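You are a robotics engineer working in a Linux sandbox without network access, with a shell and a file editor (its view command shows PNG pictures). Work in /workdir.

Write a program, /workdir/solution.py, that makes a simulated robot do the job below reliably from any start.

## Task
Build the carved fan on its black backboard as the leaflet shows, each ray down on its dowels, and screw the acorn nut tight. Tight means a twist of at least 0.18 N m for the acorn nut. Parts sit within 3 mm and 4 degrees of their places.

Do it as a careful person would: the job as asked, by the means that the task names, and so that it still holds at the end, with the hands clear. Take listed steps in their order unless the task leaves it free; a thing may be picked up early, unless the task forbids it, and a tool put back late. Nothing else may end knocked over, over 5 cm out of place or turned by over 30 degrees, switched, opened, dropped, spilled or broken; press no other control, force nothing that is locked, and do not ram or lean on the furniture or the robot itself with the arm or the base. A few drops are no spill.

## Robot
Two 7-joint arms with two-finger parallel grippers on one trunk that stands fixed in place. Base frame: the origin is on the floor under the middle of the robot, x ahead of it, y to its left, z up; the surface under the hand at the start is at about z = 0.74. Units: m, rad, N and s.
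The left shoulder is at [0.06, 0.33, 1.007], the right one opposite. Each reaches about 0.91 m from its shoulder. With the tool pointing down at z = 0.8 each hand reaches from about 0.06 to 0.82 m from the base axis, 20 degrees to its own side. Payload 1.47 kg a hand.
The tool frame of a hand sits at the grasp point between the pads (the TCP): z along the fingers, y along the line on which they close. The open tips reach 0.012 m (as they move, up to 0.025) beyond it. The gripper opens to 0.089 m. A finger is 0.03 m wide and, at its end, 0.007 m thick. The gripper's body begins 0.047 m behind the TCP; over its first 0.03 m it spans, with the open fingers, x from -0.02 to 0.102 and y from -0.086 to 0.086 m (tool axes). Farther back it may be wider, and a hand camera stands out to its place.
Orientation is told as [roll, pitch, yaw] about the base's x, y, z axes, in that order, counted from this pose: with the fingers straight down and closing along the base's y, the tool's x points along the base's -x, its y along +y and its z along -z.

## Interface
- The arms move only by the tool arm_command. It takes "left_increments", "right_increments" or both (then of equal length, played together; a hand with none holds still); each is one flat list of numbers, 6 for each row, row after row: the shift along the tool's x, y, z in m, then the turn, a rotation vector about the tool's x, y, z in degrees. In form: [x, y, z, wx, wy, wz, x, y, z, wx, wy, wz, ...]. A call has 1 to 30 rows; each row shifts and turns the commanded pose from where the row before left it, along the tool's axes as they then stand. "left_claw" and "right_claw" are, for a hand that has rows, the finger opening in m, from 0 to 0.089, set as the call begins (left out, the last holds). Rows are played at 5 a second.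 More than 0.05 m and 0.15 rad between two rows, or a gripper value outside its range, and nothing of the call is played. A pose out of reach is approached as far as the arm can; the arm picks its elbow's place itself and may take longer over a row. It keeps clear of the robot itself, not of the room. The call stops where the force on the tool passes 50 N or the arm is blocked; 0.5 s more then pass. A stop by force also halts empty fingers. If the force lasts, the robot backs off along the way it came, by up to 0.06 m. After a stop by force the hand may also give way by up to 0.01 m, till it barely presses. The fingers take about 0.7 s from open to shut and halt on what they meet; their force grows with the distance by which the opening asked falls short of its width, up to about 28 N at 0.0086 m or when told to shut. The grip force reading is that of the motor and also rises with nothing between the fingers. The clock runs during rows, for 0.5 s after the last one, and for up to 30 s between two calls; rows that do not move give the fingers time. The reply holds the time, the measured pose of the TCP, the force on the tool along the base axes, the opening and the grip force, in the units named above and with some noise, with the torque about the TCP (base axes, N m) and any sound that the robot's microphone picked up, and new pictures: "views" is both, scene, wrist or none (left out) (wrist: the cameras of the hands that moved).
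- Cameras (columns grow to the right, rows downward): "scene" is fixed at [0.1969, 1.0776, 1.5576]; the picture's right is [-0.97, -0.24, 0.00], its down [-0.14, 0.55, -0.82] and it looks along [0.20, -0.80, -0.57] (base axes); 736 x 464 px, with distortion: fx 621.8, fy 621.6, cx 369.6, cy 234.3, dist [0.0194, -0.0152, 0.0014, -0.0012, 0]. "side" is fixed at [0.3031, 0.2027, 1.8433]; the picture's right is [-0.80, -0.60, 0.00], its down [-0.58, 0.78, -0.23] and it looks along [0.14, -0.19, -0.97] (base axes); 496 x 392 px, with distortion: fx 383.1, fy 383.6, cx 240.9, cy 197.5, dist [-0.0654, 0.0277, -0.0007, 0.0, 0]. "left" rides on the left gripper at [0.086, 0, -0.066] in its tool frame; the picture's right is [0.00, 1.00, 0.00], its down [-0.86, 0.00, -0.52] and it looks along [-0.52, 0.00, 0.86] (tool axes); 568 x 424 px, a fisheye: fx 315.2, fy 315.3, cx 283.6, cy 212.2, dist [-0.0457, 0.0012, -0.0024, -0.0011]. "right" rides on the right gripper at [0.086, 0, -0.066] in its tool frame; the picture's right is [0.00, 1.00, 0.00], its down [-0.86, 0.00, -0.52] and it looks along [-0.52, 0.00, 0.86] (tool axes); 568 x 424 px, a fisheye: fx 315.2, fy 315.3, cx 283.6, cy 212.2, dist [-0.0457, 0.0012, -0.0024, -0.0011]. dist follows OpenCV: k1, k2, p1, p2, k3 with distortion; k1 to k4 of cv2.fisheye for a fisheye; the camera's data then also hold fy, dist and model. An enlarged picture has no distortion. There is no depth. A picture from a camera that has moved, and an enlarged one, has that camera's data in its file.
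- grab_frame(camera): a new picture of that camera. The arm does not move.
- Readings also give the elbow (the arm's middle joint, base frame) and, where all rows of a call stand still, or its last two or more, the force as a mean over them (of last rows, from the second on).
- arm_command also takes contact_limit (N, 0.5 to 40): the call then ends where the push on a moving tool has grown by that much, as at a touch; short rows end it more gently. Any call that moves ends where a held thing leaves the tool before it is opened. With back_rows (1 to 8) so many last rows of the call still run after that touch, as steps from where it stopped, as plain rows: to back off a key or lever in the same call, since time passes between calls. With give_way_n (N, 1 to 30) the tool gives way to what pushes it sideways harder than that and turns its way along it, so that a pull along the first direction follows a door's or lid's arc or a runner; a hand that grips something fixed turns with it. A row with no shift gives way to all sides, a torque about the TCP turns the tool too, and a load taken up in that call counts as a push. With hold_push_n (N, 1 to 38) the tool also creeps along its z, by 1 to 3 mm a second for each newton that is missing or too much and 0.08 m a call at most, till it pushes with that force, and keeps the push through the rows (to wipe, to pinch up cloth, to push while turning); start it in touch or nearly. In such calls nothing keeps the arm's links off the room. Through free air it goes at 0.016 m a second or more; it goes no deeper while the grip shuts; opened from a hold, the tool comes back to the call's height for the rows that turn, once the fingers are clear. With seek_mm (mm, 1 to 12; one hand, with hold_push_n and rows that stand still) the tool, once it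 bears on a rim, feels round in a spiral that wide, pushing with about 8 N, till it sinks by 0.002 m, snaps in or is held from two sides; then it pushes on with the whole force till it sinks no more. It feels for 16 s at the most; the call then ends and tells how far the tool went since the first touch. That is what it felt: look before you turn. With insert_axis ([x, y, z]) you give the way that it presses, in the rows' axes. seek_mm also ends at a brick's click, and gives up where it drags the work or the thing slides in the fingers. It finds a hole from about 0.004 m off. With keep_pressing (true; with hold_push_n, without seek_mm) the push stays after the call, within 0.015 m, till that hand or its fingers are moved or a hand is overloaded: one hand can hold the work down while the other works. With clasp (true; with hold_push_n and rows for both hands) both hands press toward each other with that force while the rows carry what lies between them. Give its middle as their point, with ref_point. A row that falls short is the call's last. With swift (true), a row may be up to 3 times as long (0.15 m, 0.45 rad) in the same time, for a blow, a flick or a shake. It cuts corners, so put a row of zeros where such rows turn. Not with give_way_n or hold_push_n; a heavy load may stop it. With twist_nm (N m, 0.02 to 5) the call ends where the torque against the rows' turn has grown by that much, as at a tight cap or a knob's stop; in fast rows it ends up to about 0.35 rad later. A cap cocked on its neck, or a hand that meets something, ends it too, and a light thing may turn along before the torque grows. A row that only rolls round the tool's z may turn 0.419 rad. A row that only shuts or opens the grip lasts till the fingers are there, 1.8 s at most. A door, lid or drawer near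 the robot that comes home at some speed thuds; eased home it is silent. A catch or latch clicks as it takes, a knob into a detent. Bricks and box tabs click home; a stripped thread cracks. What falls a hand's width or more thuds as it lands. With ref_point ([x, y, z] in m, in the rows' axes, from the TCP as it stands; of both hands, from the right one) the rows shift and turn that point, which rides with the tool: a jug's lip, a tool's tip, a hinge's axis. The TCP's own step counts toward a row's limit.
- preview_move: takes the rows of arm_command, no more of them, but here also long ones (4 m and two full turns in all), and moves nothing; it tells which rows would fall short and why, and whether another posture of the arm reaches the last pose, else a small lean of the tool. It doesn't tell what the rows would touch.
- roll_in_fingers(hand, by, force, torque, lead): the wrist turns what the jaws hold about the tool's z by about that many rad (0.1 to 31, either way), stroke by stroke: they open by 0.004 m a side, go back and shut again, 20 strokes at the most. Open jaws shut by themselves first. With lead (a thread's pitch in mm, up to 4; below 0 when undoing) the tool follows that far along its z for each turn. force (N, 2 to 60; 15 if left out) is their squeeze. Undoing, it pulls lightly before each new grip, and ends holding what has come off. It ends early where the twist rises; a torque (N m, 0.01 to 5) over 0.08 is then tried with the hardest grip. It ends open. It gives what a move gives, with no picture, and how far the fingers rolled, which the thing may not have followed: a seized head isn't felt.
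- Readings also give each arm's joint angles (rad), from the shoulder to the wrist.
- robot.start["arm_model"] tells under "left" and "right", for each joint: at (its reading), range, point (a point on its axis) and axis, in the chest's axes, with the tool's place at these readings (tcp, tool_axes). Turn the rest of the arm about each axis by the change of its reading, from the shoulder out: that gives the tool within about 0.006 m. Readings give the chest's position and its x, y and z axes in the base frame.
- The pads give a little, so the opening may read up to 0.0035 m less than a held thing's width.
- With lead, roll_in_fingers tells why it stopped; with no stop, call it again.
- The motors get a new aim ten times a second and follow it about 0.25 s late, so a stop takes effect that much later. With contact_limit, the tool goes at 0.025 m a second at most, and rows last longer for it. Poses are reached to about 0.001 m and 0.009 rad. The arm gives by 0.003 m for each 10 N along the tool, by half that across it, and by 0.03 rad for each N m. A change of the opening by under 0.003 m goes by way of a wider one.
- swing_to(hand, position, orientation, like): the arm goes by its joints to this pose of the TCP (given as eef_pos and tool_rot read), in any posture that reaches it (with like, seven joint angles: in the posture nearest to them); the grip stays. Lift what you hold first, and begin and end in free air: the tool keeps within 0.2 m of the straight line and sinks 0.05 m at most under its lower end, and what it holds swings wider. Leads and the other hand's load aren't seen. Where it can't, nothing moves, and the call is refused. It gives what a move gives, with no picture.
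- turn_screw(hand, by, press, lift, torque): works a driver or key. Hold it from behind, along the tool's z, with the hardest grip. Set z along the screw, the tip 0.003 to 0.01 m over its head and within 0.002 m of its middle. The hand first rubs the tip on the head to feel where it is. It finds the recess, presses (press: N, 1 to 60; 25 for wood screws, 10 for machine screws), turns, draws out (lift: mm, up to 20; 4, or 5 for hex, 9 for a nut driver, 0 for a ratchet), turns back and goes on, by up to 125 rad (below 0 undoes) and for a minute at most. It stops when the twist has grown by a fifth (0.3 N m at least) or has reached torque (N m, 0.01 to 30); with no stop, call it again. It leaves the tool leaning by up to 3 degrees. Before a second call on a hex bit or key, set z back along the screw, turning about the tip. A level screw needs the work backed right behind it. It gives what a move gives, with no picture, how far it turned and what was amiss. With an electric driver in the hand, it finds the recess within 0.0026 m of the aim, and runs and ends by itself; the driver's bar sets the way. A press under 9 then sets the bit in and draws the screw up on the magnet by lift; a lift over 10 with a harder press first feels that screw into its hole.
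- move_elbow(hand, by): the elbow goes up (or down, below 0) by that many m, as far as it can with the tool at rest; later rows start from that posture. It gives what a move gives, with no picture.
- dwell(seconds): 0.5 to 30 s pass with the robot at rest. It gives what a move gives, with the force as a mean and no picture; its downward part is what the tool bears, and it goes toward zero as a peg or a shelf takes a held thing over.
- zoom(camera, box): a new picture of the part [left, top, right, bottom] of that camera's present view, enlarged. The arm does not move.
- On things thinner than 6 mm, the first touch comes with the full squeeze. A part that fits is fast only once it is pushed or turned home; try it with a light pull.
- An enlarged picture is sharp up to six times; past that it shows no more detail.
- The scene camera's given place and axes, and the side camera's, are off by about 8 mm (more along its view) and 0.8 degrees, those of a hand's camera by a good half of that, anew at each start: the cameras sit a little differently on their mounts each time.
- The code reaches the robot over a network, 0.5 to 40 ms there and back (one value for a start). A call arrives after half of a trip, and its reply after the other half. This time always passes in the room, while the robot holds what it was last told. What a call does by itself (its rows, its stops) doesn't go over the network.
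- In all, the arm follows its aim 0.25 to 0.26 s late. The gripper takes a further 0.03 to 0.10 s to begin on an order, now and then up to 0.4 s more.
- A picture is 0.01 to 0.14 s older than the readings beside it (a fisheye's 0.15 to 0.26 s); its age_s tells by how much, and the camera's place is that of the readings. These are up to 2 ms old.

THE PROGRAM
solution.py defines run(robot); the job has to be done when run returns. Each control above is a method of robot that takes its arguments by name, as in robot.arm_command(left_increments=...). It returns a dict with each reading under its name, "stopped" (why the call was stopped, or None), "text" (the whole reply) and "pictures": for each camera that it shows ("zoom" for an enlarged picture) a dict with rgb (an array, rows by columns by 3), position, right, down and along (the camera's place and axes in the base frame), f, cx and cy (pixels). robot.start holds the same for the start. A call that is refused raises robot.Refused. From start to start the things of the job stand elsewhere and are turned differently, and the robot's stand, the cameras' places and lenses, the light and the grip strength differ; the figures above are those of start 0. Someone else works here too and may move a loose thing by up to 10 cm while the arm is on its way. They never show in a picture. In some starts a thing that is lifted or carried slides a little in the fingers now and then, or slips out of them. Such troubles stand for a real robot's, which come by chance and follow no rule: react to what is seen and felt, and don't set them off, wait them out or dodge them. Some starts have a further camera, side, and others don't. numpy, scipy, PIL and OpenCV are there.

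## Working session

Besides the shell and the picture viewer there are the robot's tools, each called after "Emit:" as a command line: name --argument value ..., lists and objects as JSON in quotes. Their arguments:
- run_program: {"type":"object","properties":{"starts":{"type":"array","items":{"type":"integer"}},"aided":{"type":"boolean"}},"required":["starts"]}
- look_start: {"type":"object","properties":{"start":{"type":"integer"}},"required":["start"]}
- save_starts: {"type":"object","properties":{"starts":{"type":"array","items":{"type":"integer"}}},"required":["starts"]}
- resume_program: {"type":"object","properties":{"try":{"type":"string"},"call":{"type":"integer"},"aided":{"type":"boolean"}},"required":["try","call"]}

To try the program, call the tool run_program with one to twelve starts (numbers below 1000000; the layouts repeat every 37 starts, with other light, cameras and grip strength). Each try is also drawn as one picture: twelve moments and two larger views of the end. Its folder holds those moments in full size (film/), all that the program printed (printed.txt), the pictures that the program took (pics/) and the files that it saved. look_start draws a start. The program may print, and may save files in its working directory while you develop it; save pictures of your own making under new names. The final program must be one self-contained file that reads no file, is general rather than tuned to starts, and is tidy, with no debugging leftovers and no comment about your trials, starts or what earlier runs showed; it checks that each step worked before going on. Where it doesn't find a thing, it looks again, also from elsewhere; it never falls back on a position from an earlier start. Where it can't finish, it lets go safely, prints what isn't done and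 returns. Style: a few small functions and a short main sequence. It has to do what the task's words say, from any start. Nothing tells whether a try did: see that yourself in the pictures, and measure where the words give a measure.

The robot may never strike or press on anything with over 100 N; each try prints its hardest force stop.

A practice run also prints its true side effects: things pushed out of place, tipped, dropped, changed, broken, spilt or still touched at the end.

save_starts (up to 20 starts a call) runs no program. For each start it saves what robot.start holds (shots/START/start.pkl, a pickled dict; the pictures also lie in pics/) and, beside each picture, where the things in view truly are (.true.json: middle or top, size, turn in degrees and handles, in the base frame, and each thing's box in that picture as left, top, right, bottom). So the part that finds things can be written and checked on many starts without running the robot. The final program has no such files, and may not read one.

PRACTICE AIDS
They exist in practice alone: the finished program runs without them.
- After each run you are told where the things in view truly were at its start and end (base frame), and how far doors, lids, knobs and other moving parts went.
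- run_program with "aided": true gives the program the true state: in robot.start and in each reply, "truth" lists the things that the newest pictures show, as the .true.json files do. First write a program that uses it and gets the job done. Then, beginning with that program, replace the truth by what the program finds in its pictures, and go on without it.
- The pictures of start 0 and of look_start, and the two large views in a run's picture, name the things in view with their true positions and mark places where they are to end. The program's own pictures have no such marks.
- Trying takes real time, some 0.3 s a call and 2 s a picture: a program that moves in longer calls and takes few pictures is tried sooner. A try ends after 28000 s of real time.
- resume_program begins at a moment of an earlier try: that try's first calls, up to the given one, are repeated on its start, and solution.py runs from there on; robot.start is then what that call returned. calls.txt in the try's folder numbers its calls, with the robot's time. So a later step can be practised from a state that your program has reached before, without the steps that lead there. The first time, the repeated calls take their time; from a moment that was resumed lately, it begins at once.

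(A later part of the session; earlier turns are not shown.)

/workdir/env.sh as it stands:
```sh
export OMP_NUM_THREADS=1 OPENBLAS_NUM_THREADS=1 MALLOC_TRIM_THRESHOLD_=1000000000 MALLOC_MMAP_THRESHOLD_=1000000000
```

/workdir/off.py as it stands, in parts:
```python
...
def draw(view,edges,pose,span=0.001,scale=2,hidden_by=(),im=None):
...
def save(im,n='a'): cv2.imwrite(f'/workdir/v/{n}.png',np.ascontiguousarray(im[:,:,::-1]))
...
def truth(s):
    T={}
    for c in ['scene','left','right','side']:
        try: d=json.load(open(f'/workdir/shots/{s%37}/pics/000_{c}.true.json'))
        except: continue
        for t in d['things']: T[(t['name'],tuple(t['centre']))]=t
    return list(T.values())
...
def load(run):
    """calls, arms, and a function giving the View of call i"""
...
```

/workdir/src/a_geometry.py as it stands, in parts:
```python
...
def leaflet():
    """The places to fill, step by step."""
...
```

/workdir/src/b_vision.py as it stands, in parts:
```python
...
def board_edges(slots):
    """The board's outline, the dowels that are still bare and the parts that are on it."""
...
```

```bash
cd /workdir; cat src/b_vision.py src/b_vision2.py
```

```text
# ---------------------------------------------------------------- pictures

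def tip_depth(opening):
    """How far the fingertips reach beyond the tool point."""
    return np.interp(opening, [0.03, 0.045, 0.055, 0.07, 0.089], [0.025, 0.024, 0.022, 0.0187, 0.0125])


def finger_bodies(opening):
    """Convex bodies round the fingers and their links, in the tool's frame."""
    half, tip = opening / 2, tip_depth(opening)
    pad = itertools.product((-0.0155, 0.0155), (half - 0.0003, half + 0.009), (tip + 0.0005, tip - 0.04))
    link = [*itertools.product((-0.016, 0.016), (half + 0.002, half + 0.013), [tip - 0.012]),
            *itertools.product((-0.021, 0.021), (half + 0.002, half + 0.026), [tip - 0.036]),
            *itertools.product((-0.021, 0.021), (0.012, half + 0.042), [-0.047])]
    return [np.array(body) * [1, side, 1] for body in (list(pad), link) for side in (1, -1)]


class View:
    """A picture of a hand camera, free of distortion."""

    def __init__(self, picture, arm):
        self.arm, self.opening = arm, arm.opening
        self.rgb, self.f = picture["rgb"], picture["f"]
        self.centre = np.array([picture["cx"], picture["cy"] - 0.4])
        self.stated = camera_pose(picture)
        self.tool = self.stated @ inverse(arm.stated_mount)
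        self.blind = np.zeros(self.rgb.shape[:2], np.uint8)
        if "dist" in picture:
            self.straighten(picture)
        self.rgb = self.rgb.astype(np.float32)
        for body in finger_bodies(self.opening):
            self.paint(self.blind, apply(inverse(arm.mount), body), 1)
        self.blind[:2], self.blind[-2:], self.blind[:, :2], self.blind[:, -2:] = 1, 1, 1, 1

    def straighten(self, picture):
        lens = np.array([[self.f, 0, picture["cx"]], [0, picture["fy"], picture["cy"]], [0, 0, 1]])
        size = int(2.9 * self.f), int(1.8 * self.f)
        self.centre = np.array(size) / 2
        maps = cv2.fisheye.initUndistortRectifyMap(lens, np.array(picture["dist"]), np.eye(3), self.matrix(),
                                                   size, cv2.CV_32FC1)
        self.blind = cv2.remap(self.blind, *maps, cv2.INTER_NEAREST, borderValue=1)
        self.blind[np.hypot(maps[0] - picture["cx"], maps[1] - picture["cy"]) > 0.95 * self.f] = 1
        self.rgb = cv2.remap(self.rgb, *maps, cv2.INTER_CUBIC)

    @property
    def pose(self):
        return self.tool @ self.arm.mount

    def matrix(self):
        return np.array([[self.f, 0, self.centre[0]], [0, self.f, self.centre[1]], [0, 0, 1]])

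    def pixels(self, seen):
        """Pixels of points that are given in the camera's frame."""
        return seen[..., :2] / np.maximum(seen[..., 2:], 0.01) * self.f + self.centre

    def paint(self, canvas, seen, value):
        hull = cv2.convexHull(np.round(self.pixels(seen)).astype(np.int32))
        cv2.fillConvexPoly(canvas, hull, float(value))

    def plan(self, corner, size, pixel, z):
        """The picture laid onto a level plane: its colours, and where they can be trusted."""
        grid = np.array([[pixel, 0, corner[0]], [0, pixel, corner[1]], [0, 0, z], [0, 0, 1]])
        warp = self.matrix() @ inverse(self.pose)[:3] @ grid
        rgb = cv2.warpPerspective(self.rgb, warp, size, flags=cv2.WARP_INVERSE_MAP | cv2.INTER_LINEAR)
        blind = cv2.warpPerspective(self.blind, warp, size, flags=cv2.WARP_INVERSE_MAP | cv2.INTER_NEAREST,
                                    borderValue=1)
        columns, rows = np.meshgrid(np.arange(size[0]), np.arange(size[1]))
        ahead = warp[2, 0] * columns + warp[2, 1] * rows + warp[2, 2] > 0.02
        return rgb, (blind == 0) & ahead


def camera_pose(picture):
    pose = shift(*picture["position"])
    pose[:3, :3] = Rotation.from_matrix(np.c_[picture["right"], picture["down"], picture["along"]]).as_matrix()
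    return pose


def sample(image, pixels, outside=0):
    """The image's values at a table of pixels."""
    pixels = np.atleast_3d(pixels).astype(np.float32)
    mode = cv2.INTER_LINEAR if image.ndim == 3 else cv2.INTER_NEAREST
    return cv2.remap(image, pixels[..., 0], pixels[..., 1], mode, borderValue=outside)


# ---------------------------------------------------------------- fitting outlines to pictures

@dataclass
class Edge:
    """A closed outline of a model: that of a convex body, or the rim of a hole."""
    corners: np.ndarray
    contrast: int = 0            # 1: lighter inside, -1: darker inside, 0: either
    weight: float = 1.0
    spacing: float = 2 * MM      # of the places where it is sought
    span: float = 1.0            # how far from its place it may be sought
    hole: bool = False
    cover: float = 0.0           # it is hidden by bodies that stand higher than this
    floor: float = -1.0          # below this height the body goes on and shows no edge


@dataclass
class Fit:
    change: np.ndarray
    outline: float               # share of the visible outlines that the pictures bear out
    holes: float                 # the same for the holes' rims
    count: int                   # places where an edge was found
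    pose: np.ndarray = None

    @property
    def merit(self):
        return self.outline + self.holes

    @property
    def good(self):
        return self.outline > 0.5 and self.holes > 0.5 and self.count > 25


def part_edges(kind, pose=np.eye(4), weight=1.0):
    top = apply(pose, kind.solid)[:, 2].max()
    rims = [Edge(apply(pose, ring(HOLE_RADIUS, z, x, y)), -1, weight, 0.9 * MM, 4 * MM, True, top)
            for x, y, z in kind.holes]
    spacing = (1 if kind is NUT else 2) * MM
    return [Edge(apply(pose, kind.solid), 0, weight, spacing, cover=top)] + rims


def board_edges(slots):
    """The board's outline, the dowels that are still bare and the parts that are on it."""
    edges = [Edge(BOARD_PLATE, -1, 0.5, 5 * MM), Edge(BOSS, 1, 0.6, span=3 * MM, cover=BOSS[:, 2].max())]
    for slot in slots:
        if slot.filled:
            edges += [edge for edge in part_edges(slot.kind, slot.pose, 0.4) if slot.kind is not NUT]
        else:
            on_boss = slot.kind in (HUB, NUT)
            edges += [Edge(body, 1 - on_boss, 1 - 0.4 * on_boss, 1.2 * MM, 3 * MM,
                           cover=body[:, 2].max(), floor=body[:, 2].min() + MM) for body in slot.pegs()]
    return edges


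def outline_points(edge, view, to_camera):
    """Model points along an edge's silhouette, and the silhouette's outward normals in the picture."""
    seen = apply(to_camera, edge.corners)
    pixels = view.pixels(seen)
    hull = cv2.convexHull(pixels.astype(np.float32), returnPoints=False).ravel()
    hull = np.r_[hull, hull[0]]
    sides = np.diff(pixels[hull], axis=0)
    lengths = norm(sides) + 1e-9
    ends = np.r_[0, np.cumsum(lengths)]
    step = max(1.5, edge.spacing * view.f / norm(seen.mean(0)), ends[-1] / 400)
    along = np.arange(step / 2, ends[-1], step)
    side = np.searchsorted(ends, along) - 1
    share = (along - ends[side]) / lengths[side]
    near, far = seen[hull[side], 2], seen[hull[side + 1], 2]
    share = (share * near / (share * near + (1 - share) * far))[:, None]
    points = edge.corners[hull[side]] * (1 - share) + edge.corners[hull[side + 1]] * share
    return points, np.c_[sides[side, 1], -sides[side, 0]] / lengths[side, None]


def visible_points(edges, view, to_camera, span, hidden_by):
    """One row for each place where an edge should show: point, normal, contrast, weight, hole."""
    heights = np.zeros_like(view.blind)
    for edge in sorted((edge for edge in edges if not edge.hole), key=lambda edge: edge.cover):
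        view.paint(heights, apply(to_camera, edge.corners), edge.cover / MM)
    for body in hidden_by:
        view.paint(heights, apply(inverse(view.pose), body), 255)
    heights = cv2.dilate(np.maximum(heights, 255 * view.blind), np.ones((5, 5)))
    rows = []
    for edge in edges:
        if edge.span >= span:
            points, normals = outline_points(edge, view, to_camera)
            marks = np.tile([edge.contrast, edge.weight, edge.hole, edge.cover], (len(points), 1))
            rows.append(np.c_[points, normals, marks][points[:, 2] > edge.floor])
    rows = np.vstack(rows)
    seen = apply(to_camera, rows[:, :3])
    shown = sample(heights, view.pixels(seen)[None], 255)[0] <= rows[:, 8] / MM + 1
    return rows[shown & (seen[:, 2] > 0.03), :8]


def nearest_edges(view, pixels, normals, contrast, spans):
    """How far along each normal the best edge lies (in pixels), and whether there is one."""
    reach = np.ceil(spans.max()) + 2
    offsets = np.arange(-reach, reach + 0.1, 0.5)
    lines = pixels[:, None] + offsets[:, None] * normals[:, None]
    aside = normals[:, None, ::-1] * [0.7, -0.7]
    colours = (sample(view.rgb, lines + aside) + sample(view.rgb, lines - aside)) / 2
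    slope, offsets = colours[:, 2:] - colours[:, :-2], offsets[1:-1]
    strength = norm(slope) / np.sqrt(3)
    strength[contrast[:, None] * slope.sum(2) > 0] = 0
    strength[sample(view.blind, lines[:, 1:-1], 1) > 0] = 0
    relative = strength / np.sqrt(colours[:, 1:-1].mean(2) + 10)
    peak = (strength >= np.roll(strength, 1, 1)) & (strength >= np.roll(strength, -1, 1))
    distance = abs(offsets) / spans[:, None]
    merit = np.sqrt(relative) * np.exp(-0.7 * distance ** 2) * peak * (distance <= 1) * (relative > 0.3)
    best, each = merit.argmax(1), np.arange(len(pixels))
    crest = np.clip(strength - 0.6 * strength[each, best, None], 0, None)
    crest *= abs(offsets - offsets[best, None]) < 1.6
    return crest @ offsets / (crest.sum(1) + 1e-9), merit[each, best] > 0


def match_edges(edges, view, to_camera, span, hidden_by):
    """The visible model points, each with its edge in the picture and the size of a pixel there."""
    rows = visible_points(edges, view, to_camera, span, hidden_by)
    if len(rows) == 0:
        return rows, np.zeros((0, 2)), np.zeros(0), np.zeros(0, bool)
    seen = apply(to_camera, rows[:, :3])
    pixels, pixel = view.pixels(seen), seen[:, 2] / view.f
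    offsets, found = nearest_edges(view, pixels, rows[:, 3:5], rows[:, 5], np.maximum(span / pixel, 1.6))
    return rows, pixels + offsets[:, None] * rows[:, 3:5], pixel, found


def fit_edges(edges, views, to_camera, spread, spans, hidden_by=()):
    """The change that lays a model best on the pictures' edges.

    to_camera(change, view) places the model, spread is the likely size of each entry of the
    change and spans (mm) are the ever smaller distances over which edges are sought.
    """
    change, spread = np.zeros(len(spread)), np.asarray(spread, float)
    for span in np.array(spans) * MM:
        matches = [match_edges(edges, view, to_camera(change, view), span, hidden_by) for view in views]
        rows, _, pixel, found = (np.concatenate(column) for column in zip(*matches))

        def misses(trial):
            return np.concatenate([((view.pixels(apply(to_camera(trial, view), row[:, :3])) - goal)
                                    * row[:, 3:5]).sum(1) * size
                                   for view, (row, goal, size, _) in zip(views, matches)])

        noise = np.maximum(span / 4, 0.4 * pixel)
        slopes = np.array([misses(change + 1e-5 * axis) for axis in np.eye(len(change))])
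        slopes = (slopes - misses(change)).T / 1e-5 * spread
        for _ in range(4):
            miss = misses(change)
            weights = found * rows[:, 6] / (noise ** 2 + miss ** 2) / 6
            normal = slopes.T @ (slopes * weights[:, None]) + np.eye(len(change))
            change = change - spread * np.linalg.solve(normal, slopes.T @ (weights * miss) + change / spread)
    hit, hole = found & (abs(misses(change)) < np.maximum(0.5 * MM, pixel)), rows[:, 7] > 0
    shares = [hit[chosen].mean() if chosen.sum() > 8 else default for chosen, default in ((~hole, 0), (hole, 1))]
    return Fit(change, *shares, int(hit.sum()))


def fit_pose(edges, views, pose, centre, spread, spans, hidden_by=()):
    """A model's pose in the room, refined from a guess; spread holds three mm and three degrees."""
    def to_camera(change, view):
        return inverse(view.pose) @ nudged(pose, change, centre)
    fit = fit_edges(edges, views, to_camera, np.multiply(spread, [MM] * 3 + [DEG] * 3), spans, hidden_by)
    fit.pose = nudged(pose, fit.change, centre)
    return fit


def find_board(views):
    """The rough pose of the dark half-round that shows best in any of the pictures."""
    pixel, half, best = 4 * MM, 36, (0.0, None)
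    rim = half_round(0.203, 0.158, 0.02)
    for view in views:
        corner = view.pose[:2, 3] - 0.6
        rgb, seen = view.plan(corner, (300, 300), pixel, TABLE + BOARD_THICKNESS)
        if not seen.any():
            continue
        light = np.log(rgb.mean(2) + 10)
        dark = np.clip((np.percentile(light[seen], 80) - light - 0.65) / 0.3, -1, 1) * seen
        for angle in np.arange(0, 360, 5) * DEG:
            pose = turn(z=angle) @ shift(*-BOARD_CENTRE)
            pattern = np.zeros((2 * half + 21, 2 * half + 21), np.float32)
            for inset, value in ((-0.014, -1), (-0.002, 0), (0.002, 1), (0.012, 0.15)):
                corners = apply(pose, np.insert(rim(inset), 2, 0, axis=1))[:, :2] / pixel + half + 10
                cv2.fillConvexPoly(pattern, np.round(corners).astype(np.int32), value)
            score = cv2.filter2D(dark.astype(np.float32), -1, pattern / abs(pattern).sum(),
                                 borderType=cv2.BORDER_CONSTANT)
            _, peak, _, place = cv2.minMaxLoc(score)
            if peak > best[0]:
                best = peak, shift(*(corner + np.array(place) * pixel), TABLE + BOARD_THICKNESS) @ pose
    return best


@dataclass(eq=False)
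class Part:
    kind: Kind
    pose: np.ndarray
    merit: float = 0.0           # how well it was seen

    @property
    def place(self):
        return apply(self.pose, self.kind.centre)

    @property
    def body(self):
        return apply(self.pose, self.kind.solid)


def peaks(image, least, apart):
    """Where an image has local maxima, the highest first."""
    rows, columns = np.nonzero((image > least) & (image == cv2.dilate(image, np.ones((apart, apart)))))
    return np.c_[columns, rows][np.argsort(-image[rows, columns])]


def rim_probes(kind):
    """Places just inside and just outside a part's plan."""
    corners = cv2.convexHull(kind.solid[:, :2].astype(np.float32))[:, 0]
    corners = np.vstack([corners, corners[0]])
    ends = np.r_[0, np.cumsum(norm(np.diff(corners, axis=0)))]
    x, y = (np.interp(np.arange(40) / 40 * ends[-1], ends, column) for column in corners.T)
    outward = np.c_[np.roll(y, -1) - np.roll(y, 1), np.roll(x, 1) - np.roll(x, -1), 0 * x]
    return np.c_[x, y, 0 * x] + np.multiply.outer([-3 * MM, 7 * MM], outward / norm(outward)[:, None])


def plate_guesses(rgb, seen):
    """Rays and hubs that pairs of holes suggest in a plan of 1 mm a pixel."""
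    light = cv2.GaussianBlur(np.log(rgb.mean(2) + 20), None, 1.3)
    around = cv2.erode(light, cv2.circle(np.zeros((11, 11), np.uint8), (5, 5), 5, 1))
    spots = np.insert(peaks(cv2.blur(around - light, (3, 3)) * seen, 0.02, 7)[:80] * MM, 2, 0, axis=1)
    colours, guesses = np.log(cv2.blur(rgb, (3, 3)) + 10), []
    for kind in PLATES:
        (first, second), probes = kind.holes[:2] * [1, 1, 0], rim_probes(kind)
        misfit = abs(norm(spots[:, None] - spots) - norm(second - first))
        for a, b in zip(*np.nonzero(misfit < 0.03 * norm(second - first) + 3.5 * MM)):
            angle = heading(spots[b] - spots[a]) - heading(second - first)
            pose = shift(*(spots[a] + spots[b]) / 2) @ turn(z=angle) @ shift(*-(first + second) / 2)
            inside, outside = sample(colours, apply(pose, probes)[..., :2] / MM)
            wood = np.median(inside, 0)
            merit = (norm(inside - wood) < 0.5).mean() * np.minimum(norm(outside - wood) / 0.2, 1).mean()
            if merit > 0.35 and wood[0] > wood[2] + 0.05:
                guesses.append(Part(kind, pose, merit - 20 * misfit[a, b]))
    return sorted(guesses, key=lambda part: -part.merit)[:50]


def nut_guesses(rgb, seen):
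    """Nuts that round red spots suggest in such a plan."""
    red = cv2.GaussianBlur(np.log((rgb[..., 0] + 5) / (rgb[..., 1] + 5)), None, 2.0)
    inside = cv2.erode(red, cv2.getStructuringElement(cv2.MORPH_ELLIPSE, (15, 15)))
    ring_kernel = cv2.circle(np.zeros((53, 53), np.float32), (26, 26), 25, 1)
    contrast = cv2.blur(inside, (7, 7)) - cv2.filter2D(red, -1, ring_kernel / ring_kernel.sum())
    return [Part(NUT, shift(*spot * MM)) for spot in peaks(contrast * seen, 0.15, 21)[:8]]


def fit_part(part, views, spread=(6, 6, 5, 10, 6, 8), spans=(6, 4, 2.5, 1.5, 1, 0.6)):
    return fit_pose(part_edges(part.kind), views, part.pose, part.kind.centre, spread, spans)


def postures(part):
    """The ways in which a part may rest: flat, tipped by an edge under it or, for the nut, on its side."""
    if part.kind is NUT:
        lying = [turn(z=angle * DEG) @ turn(y=85 * DEG) for angle in range(0, 360, 45)]
        return [Part(NUT, shift(*part.place) @ way @ shift(*-NUT.centre)) for way in [np.eye(4)] + lying]
    tips = [np.r_[0, 0, 0, roll * DEG, 0, 0] for roll in (0, 22, -22)]
    return [Part(part.kind, nudged(part.pose, tip, part.kind.holes[0])) for tip in tips]


def best_posture(part, views, enough=2.0, **options):
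    """The fit of that posture which the pictures bear out best."""
    fits = []
    for posture in postures(part):
        fits.append(fit_part(posture, views, **options))
        if not 0.9 < fits[0].merit < enough:
            break
    return max(fits, key=lambda fit: fit.merit)


def overlap(first, second):
    plans = [cv2.convexHull((part.body[:, :2] / MM).astype(np.float32)) for part in (first, second)]
    return cv2.intersectConvexConvex(*plans)[0] > 0.3 * min(map(cv2.contourArea, plans))


def distinct(parts):
    """The parts, without those that lie where a likelier one does."""
    kept = []
    for part in sorted(parts, key=lambda part: 0.5 * (part.kind is NUT) - part.merit):
        if not any(overlap(part, other) for other in kept):
            kept.append(part)
    return kept


def find_parts(view, middle, kinds, expected=()):
    """The parts of some kinds that a picture shows round a point of the table."""
    corner = middle[:2] - 0.25
    rgb, seen = view.plan(corner, (500, 500), MM, TABLE + 0.02)
    guesses = [Part(guess.kind, shift(*corner, TABLE + 0.006) @ guess.pose)
               for guess in plate_guesses(rgb, seen) + nut_guesses(rgb, seen) if guess.kind in kinds]
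    found = []
    for guess in [*expected, *guesses]:
        if not any(other.merit > 1.85 and overlap(guess, other) for other in found):
            fit = best_posture(guess, [view], 1.85, spans=(6, 4, 2.5, 1.5, 1))
            if fit.good and fit.merit > (1.85 if guess.kind is NUT else 1.4):
                found.append(Part(guess.kind, fit.pose, fit.merit))
    return distinct(found)
```

```bash
cd /workdir; cat src/d_bench.py src/e_plan.py; cat off.py mk.sh
```

```text
# ---------------------------------------------------------------- finding things

MAP_CORNER, MAP_SIZE, MAP_PIXEL = np.array([-0.1, -1.1]), (600, 1100), 2 * MM


class Bench:
    """What is known of the work: the board, its places and the parts that still lie about."""

    def __init__(self, robot):
        self.arms = [Arm(robot, side) for side in ("left", "right")]
        self.steps = leaflet()
        self.slots = [slot for step in self.steps for slot in step]
        self.ready = []              # the arms whose cameras are calibrated
        self.board, self.parts = None, []
        self.plain = np.zeros(MAP_SIZE[::-1], np.uint8)      # where the pictures show a bare surface
        self.seen_on_table = []
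        self.last_seen = None        # the place of the part in work

    @property
    def middle(self):
        return apply(self.board, BOARD_CENTRE)

    def board_bodies(self):
        bodies = [BOARD_PLATE, BOSS]
        for slot in self.slots:
            bodies += [apply(slot.pose, slot.kind.solid)] if slot.filled else slot.pegs()
        return [apply(self.board, body) for body in bodies]

    def bodies(self, but):
        return self.board_bodies() + [part.body for part in self.parts if part is not but]

    def use(self, arm):
        for other in self.arms:
            if other is not arm:
                other.park()

    def nearest_arm(self, point):
        return min(self.ready or self.arms, key=lambda arm: norm(arm.shoulder - point))

    def watch(self, arm, point, distance, swivel=np.pi, slant=0.0):
        """Bring an arm's camera to bear on a point. Tells whether it can."""
        pose = arm.viewpoint(point, distance, swivel, slant)
        if pose is not None:
            self.use(arm)
            arm.travel(pose, opening=OPEN)
        return pose is not None

    def overviews(self, points, swivel=np.pi):
        """Wide pictures of some points of the table, one after the other."""
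        for point in points:
            arm = self.nearest_arm(point)
            if self.watch(arm, point, 0.3, swivel):
                yield point, arm.look()

    def locate_board(self):
        """Find the board roughly: in the first pictures, else from elsewhere."""
        points = [apply(turn(z=angle * DEG), [0.62, 0, TABLE]) for angle in (0, 30, -30, 60, -60)]
        first = [View(arm.lens, arm) for arm in self.arms]
        for views in itertools.chain([first], ([view] for _, view in self.overviews(points))):
            score, pose = find_board(views)
            if score > 0.45:
                self.board = pose
                return
        raise Trouble("the backboard was not found")

    def calibrate(self, arm):
        """Learn from pictures of the board how the camera really sits on the hand."""
        views = []
        for swivel, slant, distance in ((110, 25, 0.2), (180, 0, 0.24), (180, 40, 0.19), (250, 25, 0.2)):
            if self.watch(arm, self.middle, distance, swivel * DEG, slant * DEG):
                views.append(arm.zoom(apply(self.board, BOARD_PLATE)))
        if len(views) < 3:
            return False
        rough = self.board

        def placed(change):
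            return nudged(rough, np.r_[change[6:9], 0, 0, change[9]], BOARD_CENTRE)

        def to_camera(change, view):
            return inverse(view.tool @ nudged(arm.stated_mount, change, np.zeros(3))) @ placed(change)

        fit = fit_edges(board_edges(self.slots), views, to_camera, [0.005] * 3 + [0.008] * 3 + [0.02, 0.02, 0.003, 0.1],
                        (30, 20, 12, 8, 5, 3, 3, 2, 1, 0.6))
        log("calibrated", arm.side, len(views), fit.change * 1000, fit.outline, fit.count)  #D
        if fit.good:
            arm.mount, self.board = nudged(arm.stated_mount, fit.change, np.zeros(3)), placed(fit.change)
        return fit.good

    def note(self, view, middle):
        """Bring the list of loose parts up to date from a picture of the table round a point."""
        watched = [part for part in self.parts if norm(part.place[:2] - middle[:2]) < 0.02]
        placed = [Part(slot.kind, self.board @ slot.pose) for slot in self.slots if slot.filled]
        found = find_parts(view, middle, [slot.kind for slot in self.slots if not slot.filled], watched)
        found = [part for part in found
                 if not any(overlap(part, other) and norm(part.place - other.place) < 0.015 for other in placed)]
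        self.parts = distinct(found + [part for part in self.parts if part not in watched])
        self.seen_on_table += [part.body for part in found if part.merit > 1.8]
        rgb, seen = view.plan(MAP_CORNER, MAP_SIZE, MAP_PIXEL, TABLE)
        colours = cv2.GaussianBlur(np.log(rgb + 20), None, 1.0)
        near = cv2.circle(np.zeros_like(self.plain), np.int32((middle[:2] - MAP_CORNER) / MAP_PIXEL), 120, 1, -1)
        seen = cv2.erode(seen & near, np.ones((7, 7))) > 0
        self.plain[seen] = (cv2.morphologyEx(colours, cv2.MORPH_GRADIENT, np.ones((3, 3))).max(2) < 0.13)[seen]

    def missing(self):
        """The kinds of which fewer parts are known than are still needed."""
        needed = Counter(slot.kind for slot in self.slots if not slot.filled)
        return list(needed - Counter(part.kind for part in self.parts))

    def lookouts(self, depths, sides):
        frame = shift(*self.middle[:2], TABLE) @ turn(z=heading(self.middle))
        return [apply(frame, [depth, side, 0]) for side in sides for depth in depths]

    def survey(self):
        """Find the board, calibrate each camera on it and look over the table on that arm's side."""
        self.locate_board()
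        for arm in sorted(self.arms, key=lambda arm: norm(arm.shoulder - self.middle)):
            if norm(arm.shoulder - self.middle) < 0.9 and self.calibrate(arm):
                self.ready.append(arm)
        if not self.ready:
            raise Trouble("the backboard could not be made out closely")
        self.seen_on_table.append(apply(self.board, BOARD_PLATE))
        self.last_seen = self.middle
        side = self.ready[-1].outward
        points = self.lookouts((0.1, -0.1), [side * 0.45, side * 0.22])
        points += self.lookouts([-0.12], [0]) + self.lookouts((-0.1, 0.1), [-side * 0.22, -side * 0.45])
        for point, view in self.overviews(points):
            self.note(view, point)

    def search(self, kind, near):
        """Look for a part of some kind, first near a point and then farther off and from other sides."""
        points = [np.r_[near[:2], TABLE]] + self.lookouts((-0.25, -0.08, 0.09, 0.24), np.arange(-3, 4) * 0.21)
        points.sort(key=lambda point: norm(point - near))
        for swivel in (180, 120, 240):
            for point, view in self.overviews(points, swivel * DEG):
                self.note(view, point)
                if any(part.kind is kind for part in self.parts):
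                    return
        raise Trouble(f"no {kind.name} was found")


# ---------------------------------------------------------------- choosing how to take a part

RELEASE = 6 * MM                 # by which the fingers open to let go
REGRIP_COST = 2.5


@dataclass
class Move:
    cost: float
    arm: Arm
    pick: np.ndarray             # the tool's pose as the fingers shut
    opening: float               # of the fingers on the way there
    held: np.ndarray             # the part's pose in the tool's frame after that
    drop: np.ndarray = None      # the tool's pose for putting it down, where it needs a new grip


def grips(kind):
    """Ways to hold a part: their costs, the places gripped, and the tool's poses seen from there."""
    nut, options = kind is NUT, []
    for x, flip, pitch in itertools.product(kind.grips, (0, 180)[:2 - nut],
                                            range(-20, 51, 10) if nut else range(-15, 36, 5)):
        place = shift(x, 0, kind.height / 2) @ turn(z=(flip + 90 * (kind is HUB)) * DEG)
        corner = np.sign(pitch) * 15 * MM
        tool = (shift(corner * (abs(pitch) / 45 - 1), 0, (2 + 3 * nut) * MM - kind.height / 2) @ turn(x=np.pi)
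                @ turn(y=pitch * DEG) @ shift(corner, 0, -tip_depth(kind.width)))
        cost = abs(x - kind.grips[0]) / 0.06 + abs(pitch) / 50 + (pitch < 0) * 0.2 + flip / 600 * (kind is not HUB)
        options.append((cost, place, tool))
    return [np.array(column) for column in zip(*options)]


def liberties(kind):
    """Ways to come at a part askew, for the fingers to put right: cost, turn, opening and lost depth."""
    if kind is NUT:
        return [(abs(tip) / 20, turn(z=spin * DEG) @ turn(y=tip * DEG), kind.width + 0.014, 0)
                for spin in range(0, 360, 30) for tip in (0, 20, -20)]
    options = []
    for room, roll, yaw in itertools.product((6, 3), (0, 6, -6, 12, -12), (0, 15, -15, 30, -30)):
        opening = kind.width / np.cos(yaw * DEG) + (30 * np.tan(abs(yaw) * DEG) + 2 * room) * MM
        cost = (6 - room) / 6 + abs(roll) / 12 + abs(yaw) / 15
        if opening < OPEN:
            options.append((cost, turn(z=yaw * DEG) @ turn(x=roll * DEG), opening, kind.width / 2 * abs(roll) * DEG))
    return options


def relief(bodies, corner, size, pixel, floor):
    """A map of the heights of some bodies."""
    heights = np.full(size[::-1], floor, np.float32)
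    for body in sorted(bodies, key=lambda body: body[:, 2].max()):
        plan = np.round((body[:, :2] - corner) / pixel).astype(np.int32)
        cv2.fillConvexPoly(heights, cv2.convexHull(plan), max(floor, body[:, 2].max()))
    return heights


def intrusion(bodies, floor, middle):
    """A function that tells how deep the hand reaches into some bodies at each of some tool poses."""
    corner = middle[:2] - 0.25
    heights = cv2.dilate(relief(bodies, corner, (500, 500), MM, floor), np.ones((3, 3)))

    def depth(poses, opening):
        fingers = [(x, side * (opening / 2 + out), tip_depth(opening) - back) for x, side, out, back in
                   itertools.product(np.linspace(-0.015, 0.015, 7), (1, -1), (0, 0.0035, 0.007), (0, 0.008, 0.016, 0.024))]
        hand = np.array(fingers + list(itertools.product((-0.025, 0.06, 0.105), (-0.03, 0, 0.03), [-0.042])))
        points = hand @ poses[:, :3, :3].transpose(0, 2, 1) + poses[:, None, :3, 3]
        return (sample(heights, (points[..., :2] - corner) / MM, floor) - points[..., 2]).max(1)
    return depth


def pick_options(bench, part, arm):
    """For each grip, the best way for an arm to take a part as it lies."""
    costs, places, tools = grips(part.kind)
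    depth = intrusion(bench.bodies(part), max(TABLE, part.body[:, 2].min()), part.place)
    moves = [Move(np.inf, arm, None, 0, inverse(grip)) for grip in places @ tools]
    for extra, skew, opening, lost in liberties(part.kind):
        picks = part.pose @ places @ skew @ tools
        rise = np.maximum(depth(picks, opening) + 0.5 * MM, 0)
        picks[:, 2, 3] += rise
        total = costs + extra + rise / 0.003 + np.maximum(arm.strain(picks), arm.strain(lifted(picks, 0.08)))
        for move, cost, pick in zip(moves, np.where(rise + lost < 8.5 * MM, total, np.inf), picks):
            if cost < move.cost:
                move.cost, move.pick, move.opening = cost, pick, opening
    return moves


def seat_costs(bench, slot, arm):
    """For each grip, what it costs an arm to set a part into its place."""
    _, places, tools = grips(slot.kind)
    goal = bench.board @ slot.pose
    if slot.kind is NUT:
        upright = tools[:, 2, 2] < -0.999
        return np.where(upright, arm.strain(arm.posed(goal[:3, 3], (0, 0), np.pi)), np.inf)
    seats = goal @ places @ tools
    depth = intrusion(bench.board_bodies(), TABLE, bench.middle)
    fouled = np.maximum(depth(seats, slot.kind.width), depth(seats, slot.kind.width + RELEASE)) > 0
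    return np.where(fouled, np.inf, np.maximum(arm.strain(seats), arm.strain(lifted(seats, 0.08))))


def free_spots(bench, part):
    """Poses on the table in which a part would lie flat with room for the fingers."""
    taken = relief(bench.bodies(part), MAP_CORNER, MAP_SIZE, MAP_PIXEL, 0) > 0
    room = cv2.distanceTransform(np.uint8(~taken), cv2.DIST_L2, 3) * MAP_PIXEL
    table = relief([np.vstack(bench.seen_on_table)], MAP_CORNER, MAP_SIZE, MAP_PIXEL, 0) > 0
    plain = cv2.erode(bench.plain, np.ones((5, 5)))
    fitting = np.uint8((room > 0.022) & table & (plain > 0))
    places = np.argwhere(fitting[::8, ::8].T) * 8 * MAP_PIXEL + MAP_CORNER
    probes, spots = rim_probes(part.kind)[0], []
    for angle in range(0, 360, 30):
        pose = shift(z=TABLE) @ turn(z=angle * DEG) @ shift(*-part.kind.centre[:2])
        if len(places):
            fits = sample(fitting, (places[:, None] + apply(pose, probes)[:, :2] - MAP_CORNER) / MAP_PIXEL).all(1)
            spots += [shift(*place) @ pose for place in places[fits]]
    return np.reshape(spots, (-1, 4, 4))


def plan_move(bench, part, slot, arms):
    """How one of some arms takes a part: for its place or, where no grip suits both ends, for a free spot."""
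    seats = {arm: seat_costs(bench, slot, arm) for arm in bench.ready}
    picks = {arm: pick_options(bench, part, arm) for arm in arms}
    moves = [replace(move, cost=move.cost + seat) for arm in arms for move, seat in zip(picks[arm], seats[arm])
             if part.kind is not NUT or np.isfinite(move.cost) and move.pick[2, 2] < -0.999 and part.pose[2, 2] > 0.99]
    if min((move.cost for move in moves), default=np.inf) > REGRIP_COST:
        costs, places, tools = grips(part.kind)
        spots = free_spots(bench, part)
        drops = spots[:, None] @ places @ tools
        strains = {arm: np.maximum(arm.strain(drops), arm.strain(lifted(drops, 0.08))) for arm in bench.ready}
        onward = np.min([(strains[arm] + costs + seats[arm]).min(1) for arm in bench.ready], axis=0)
        onward += REGRIP_COST + norm(spots[:, :3, 3] - bench.middle)
        for arm in arms if len(spots) else []:
            for move, drop, total in zip(picks[arm], drops.swapaxes(0, 1), strains[arm].T + onward):
                moves.append(replace(move, cost=move.cost + total.min(), drop=drop[total.argmin()]))
    best = min(moves, key=lambda move: move.cost, default=None)
    return best if best and np.isfinite(best.cost) else None


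import pickle,json,time,glob,sys
exec(''.join(open(f).read() for f in sorted(glob.glob('/workdir/src/*.py'))))
def log(*a): print(*a)
BENCH=[]
np.set_printoptions(precision=2,suppress=True,linewidth=200)
class R:
    class Refused(Exception): pass
def robot_of(s):
    r=R(); r.start=pickle.load(open(f'/workdir/shots/{s}/start.pkl','rb')); return r
def draw(view,edges,pose,span=0.001,scale=2,hidden_by=(),im=None):
    if im is None:
        im=np.clip(view.rgb*1.0,0,255); im=(im/255)**0.7*255; im[view.blind>0]=im[view.blind>0]*.7+[60,0,0]
        im=cv2.resize(im.astype(np.uint8),None,fx=scale,fy=scale,interpolation=cv2.INTER_CUBIC)
    tc=inverse(view.pose)@pose
    rows,goal,pixel,found=match_edges(edges,view,tc,span,hidden_by)
    if len(rows):
        px=view.pixels(apply(tc,rows[:,:3]))
        for p,g,f in zip(px,goal,found):
            q=lambda a:tuple(np.round((a+.5)*scale-.5).astype(int))
            if f: cv2.circle(im,q(g),0,(255,255,0),-1)
            cv2.circle(im,q(p),1,(0,255,0) if f else (255,0,0),-1)
    return im
def save(im,n='a'): cv2.imwrite(f'/workdir/v/{n}.png',np.ascontiguousarray(im[:,:,::-1]))
def grid(ims,c):
    h=max(i.shape[0] for i in ims); w=max(i.shape[1] for i in ims)
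    ims=[np.pad(i,((0,h-i.shape[0]),(0,w-i.shape[1]),(0,0))) for i in ims]
    while len(ims)%c: ims.append(ims[0]*0)
    return np.vstack([np.hstack(ims[i:i+c]) for i in range(0,len(ims),c)])
def truth(s):
    T={}
    for c in ['scene','left','right','side']:
        try: d=json.load(open(f'/workdir/shots/{s%37}/pics/000_{c}.true.json'))
        except: continue
        for t in d['things']: T[(t['name'],tuple(t['centre']))]=t
    return list(T.values())
def unslim(r):
    if r.get('pictures'):
        r=dict(r,pictures={c:dict(p,rgb=cv2.imdecode(p['rgb'],1)) if 'rgb' in p else p for c,p in r['pictures'].items()})
    return r
def load(run):
    """calls, arms, and a function giving the View of call i"""
    C=pickle.load(open(f'/workdir/runs/{run}/calls.pkl','rb'))
    r=R(); r.start=unslim(C[0][2]); arms={h:Arm(r,h) for h in('left','right')}
    try:
        m,board=pickle.load(open(f'/workdir/runs/{run}/cal.pkl','rb'))[:2]; arms['left'].mount,arms['right'].mount=m
    except Exception: board=None
    def view(i):
        n,k,rep=C[i]; a=arms[k['camera']]
        a.reading=next(C[j][2] for j in range(i,-1,-1) if 'left_width' in C[j][2])
        return View(list(unslim(rep)['pictures'].values())[0],a)
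    return C,arms,view,board
#!/bin/bash
# ./mk.sh [dbg [extra files]]
cd /workdir
if [ "$1" = dbg ]; then shift; cat src/*.py "$@" dbg.py > solution.py; else cat src/*.py | grep -v '#D$' > solution.py; fi
python -m py_compile solution.py && wc -l solution.py
```

```bash
cd /workdir; . env.sh; cat > t_x.py <<'E'
from off import *
C,arms,view,board=load('008_start8')
for i in (53,58,70,74):
    print(i,C[i][1].keys(),len(C[i][1]['left_increments'])//6); print(C[i][2]['text'][:900]); print()
S=pickle.load(open('runs/008_start8/states.pkl','rb'))
print(S[53]['board'])
for t in truth(8):
    if 'board' in t['name']: print(t)
E
python t_x.py
```

```text
53 dict_keys(['contact_limit', 'left_increments']) 9
t: 115.1
left_eef_pos: [0.5453, 0.1068, 0.7979]
left_tool_rot: [-0.004, 0.014, -1.784]
left_wrist_force: [-0.5, 0.0, 0.4]
left_wrist_torque: [0.02, 0.0, -0.02]
left_width: 0.0284
left_finger_force: 27.3
left_joint angles: [0.876, 0.496, -0.475, 1.958, 0.3, 0.764, 1.588]
left_elbow: [0.1938, 0.2089, 1.2407]
right_eef_pos: [0.3698, -0.4604, 1.0079]
right_tool_rot: [-0.002, 0.004, 2.744]
right_wrist_force: [-0.6, -0.3, -0.5]
right_wrist_torque: [0.03, 0.0, 0.01]
right_width: 0.0884
right_finger_force: 0.1
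right_joint angles: [0.476, -0.663, -0.693, 2.361, -0.415, 1.34, 0.394]
right_elbow: [-0.0578, -0.4284, 1.2648]
left joints allow a turn about the tool's z of: [5.411, -1.92]
chest position: [-0.0001, 0.0, 1.0071]
chest axes: [[1.0, 0.0, 0.0], [0.0, 1.0, 0.0], [0.0, 0.0, 1.0]]
stopped in row 4 (left hand): the force on the tool changed by as much as was asked; the commanded pose now lies o

58 dict_keys(['contact_limit', 'left_increments']) 9
t: 123.3
left_eef_pos: [0.5454, 0.1052, 0.798]
left_tool_rot: [-0.005, 0.014, -1.784]
left_wrist_force: [-0.2, -0.3, 0.6]
left_wrist_torque: [-0.01, 0.01, 0.03]
left_width: 0.0284
left_finger_force: 28.4
left_joint angles: [0.871, 0.497, -0.466, 1.953, 0.295, 0.766, 1.595]
left_elbow: [0.1967, 0.2068, 1.2394]
right_eef_pos: [0.3698, -0.4604, 1.0079]
right_tool_rot: [-0.002, 0.004, 2.744]
right_wrist_force: [-0.1, -0.1, -0.1]
right_wrist_torque: [-0.01, 0.01, -0.02]
right_width: 0.0884
right_finger_force: 0.2
right_joint angles: [0.476, -0.663, -0.693, 2.361, -0.415, 1.34, 0.394]
right_elbow: [-0.0578, -0.4284, 1.2648]
left joints allow a turn about the tool's z of: [5.411, -1.92]
chest position: [-0.0001, 0.0, 1.0071]
chest axes: [[1.0, 0.0, 0.0], [0.0, 1.0, 0.0], [0.0, 0.0, 1.0]]
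stopped in row 5 (left hand): the force on the tool changed by as much as was asked; the commanded pose now 

70 dict_keys(['contact_limit', 'left_increments']) 9
t: 142.7
left_eef_pos: [0.5453, 0.1058, 0.7981]
left_tool_rot: [-0.016, 0.016, -1.785]
left_wrist_force: [0.0, 0.1, 0.4]
left_wrist_torque: [-0.02, -0.02, 0.01]
left_width: 0.0284
left_finger_force: 27.9
left_joint angles: [0.852, 0.499, -0.449, 1.943, 0.283, 0.782, 1.6]
left_elbow: [0.1959, 0.2086, 1.243]
right_eef_pos: [0.3698, -0.4604, 1.0079]
right_tool_rot: [-0.002, 0.004, 2.744]
right_wrist_force: [0.2, 0.6, -0.3]
right_wrist_torque: [0.02, 0.03, 0.03]
right_width: 0.0884
right_finger_force: 0.0
right_joint angles: [0.476, -0.663, -0.693, 2.361, -0.415, 1.339, 0.394]
right_elbow: [-0.0578, -0.4284, 1.2648]
left joints allow a turn about the tool's z of: [5.411, -1.92]
chest position: [-0.0001, 0.0, 1.0071]
chest axes: [[1.0, 0.0, 0.0], [0.0, 1.0, 0.0], [0.0, 0.0, 1.0]]
stopped in row 5 (left hand): the force on the tool changed by as much as was asked; the commanded pose now lies o

74 dict_keys(['contact_limit', 'left_increments']) 9
t: 150.0
left_eef_pos: [0.5456, 0.1041, 0.7958]
left_tool_rot: [-0.03, 0.012, -1.777]
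left_wrist_force: [-1.8, -2.0, 0.1]
left_wrist_torque: [-0.01, 0.03, 0.05]
left_width: 0.0284
left_finger_force: 27.7
left_joint angles: [0.84, 0.511, -0.436, 1.925, 0.286, 0.799, 1.607]
left_elbow: [0.2019, 0.2083, 1.241]
right_eef_pos: [0.3698, -0.4605, 1.0079]
right_tool_rot: [-0.002, 0.004, 2.744]
right_wrist_force: [0.1, 0.3, 0.3]
right_wrist_torque: [-0.03, -0.01, 0.03]
right_width: 0.0884
right_finger_force: 0.0
right_joint angles: [0.476, -0.663, -0.693, 2.361, -0.415, 1.339, 0.394]
right_elbow: [-0.0578, -0.4284, 1.2648]
left joints allow a turn about the tool's z of: [5.411, -1.92]
chest position: [-0.0001, 0.0, 1.0071]
chest axes: [[1.0, 0.0, 0.0], [0.0, 1.0, 0.0], [0.0, 0.0, 1.0]]
stopped in row 6 (left hand): the force on the tool changed by as much as was asked; the commanded pose now lies

[[ 1.    0.   -0.    0.52]
 [-0.    1.    0.   -0.02]
 [ 0.   -0.    1.    0.76]
 [ 0.    0.    0.    1.  ]]
{'name': 'half-round backboard', 'centre': [0.61, -0.02, 0.774], 'size': [0.316, 0.223, 0.068], 'yaw': -90.0, 'tilt': 0, 'foot_top_z': [0.74, 0.807], 'box': [218, 142, 284, 232]}
```

```bash
cd /workdir; ls runs/008_start8 runs/008_start8/pics | head -80; cat runs/008_start8/printed.txt
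```

```text
runs/008_start8:
cal.pkl
calls.pkl
calls.txt
film
film.png
log.txt
pics
printed.txt
solution.py
states.pkl

runs/008_start8/pics:
000_left.json
000_left.png
000_right.json
000_right.png
000_scene.json
000_scene.png
000_side.json
000_side.png
005_zoom.json
005_zoom.png
007_zoom.json
007_zoom.png
010_zoom.json
010_zoom.png
012_zoom.json
012_zoom.png
016_zoom.json
016_zoom.png
019_zoom.json
019_zoom.png
021_zoom.json
021_zoom.png
024_zoom.json
024_zoom.png
026_left.json
026_left.png
029_left.json
029_left.png
031_left.json
031_left.png
034_left.json
034_left.png
038_right.json
038_right.png
040_right.json
040_right.png
043_right.json
043_right.png
045_right.json
045_right.png
048_right.json
048_right.png
052_left.json
052_left.png
055_zoom.json
055_zoom.png
061_zoom.json
061_zoom.png
070_zoom.json
070_zoom.png
076_zoom.json
076_zoom.png
086_zoom.json
086_zoom.png
091_zoom.json
091_zoom.png
Not done: seat failed.
real 275 cpu 33
```

```bash
cd /workdir; . env.sh; cat > t_x.py <<'E'
from off import *
C,arms,view,board=load('008_start8')
print(C[53][2]['stopped'])
S=pickle.load(open('runs/008_start8/states.pkl','rb'))
np.set_printoptions(precision=4)
for i in (53,58,66,70,74): print(S[i]['board'][:3].ravel())
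v=view(55); print(v.rgb.shape,v.f)
slots=[s for st in leaflet() for s in st]
im=draw(v,board_edges(slots),S[58]['board'],scale=2)
save(im)
E
python t_x.py
```

```text
stopped in row 4 (left hand): the force on the tool changed by as much as was asked; the commanded pose now lies on the row's line, as far along as the tool got
[ 1.      0.0048 -0.0013  0.5169 -0.0048  1.      0.0001 -0.0192  0.0013 -0.0001  1.      0.7574]
[ 1.      0.0049 -0.0023  0.5175 -0.0049  1.      0.0002 -0.0198  0.0023 -0.0002  1.      0.7577]
[ 1.      0.0046 -0.0026  0.5178 -0.0046  1.      0.0005 -0.0195  0.0026 -0.0005  1.      0.7587]
[ 1.      0.0043 -0.0024  0.5176 -0.0043  1.      0.0002 -0.0196  0.0024 -0.0001  1.      0.7581]
[ 1.      0.0047 -0.0029  0.5175 -0.0047  1.      0.0004 -0.02    0.0029 -0.0004  1.      0.7586]
(568, 568, 3) 633.1
```

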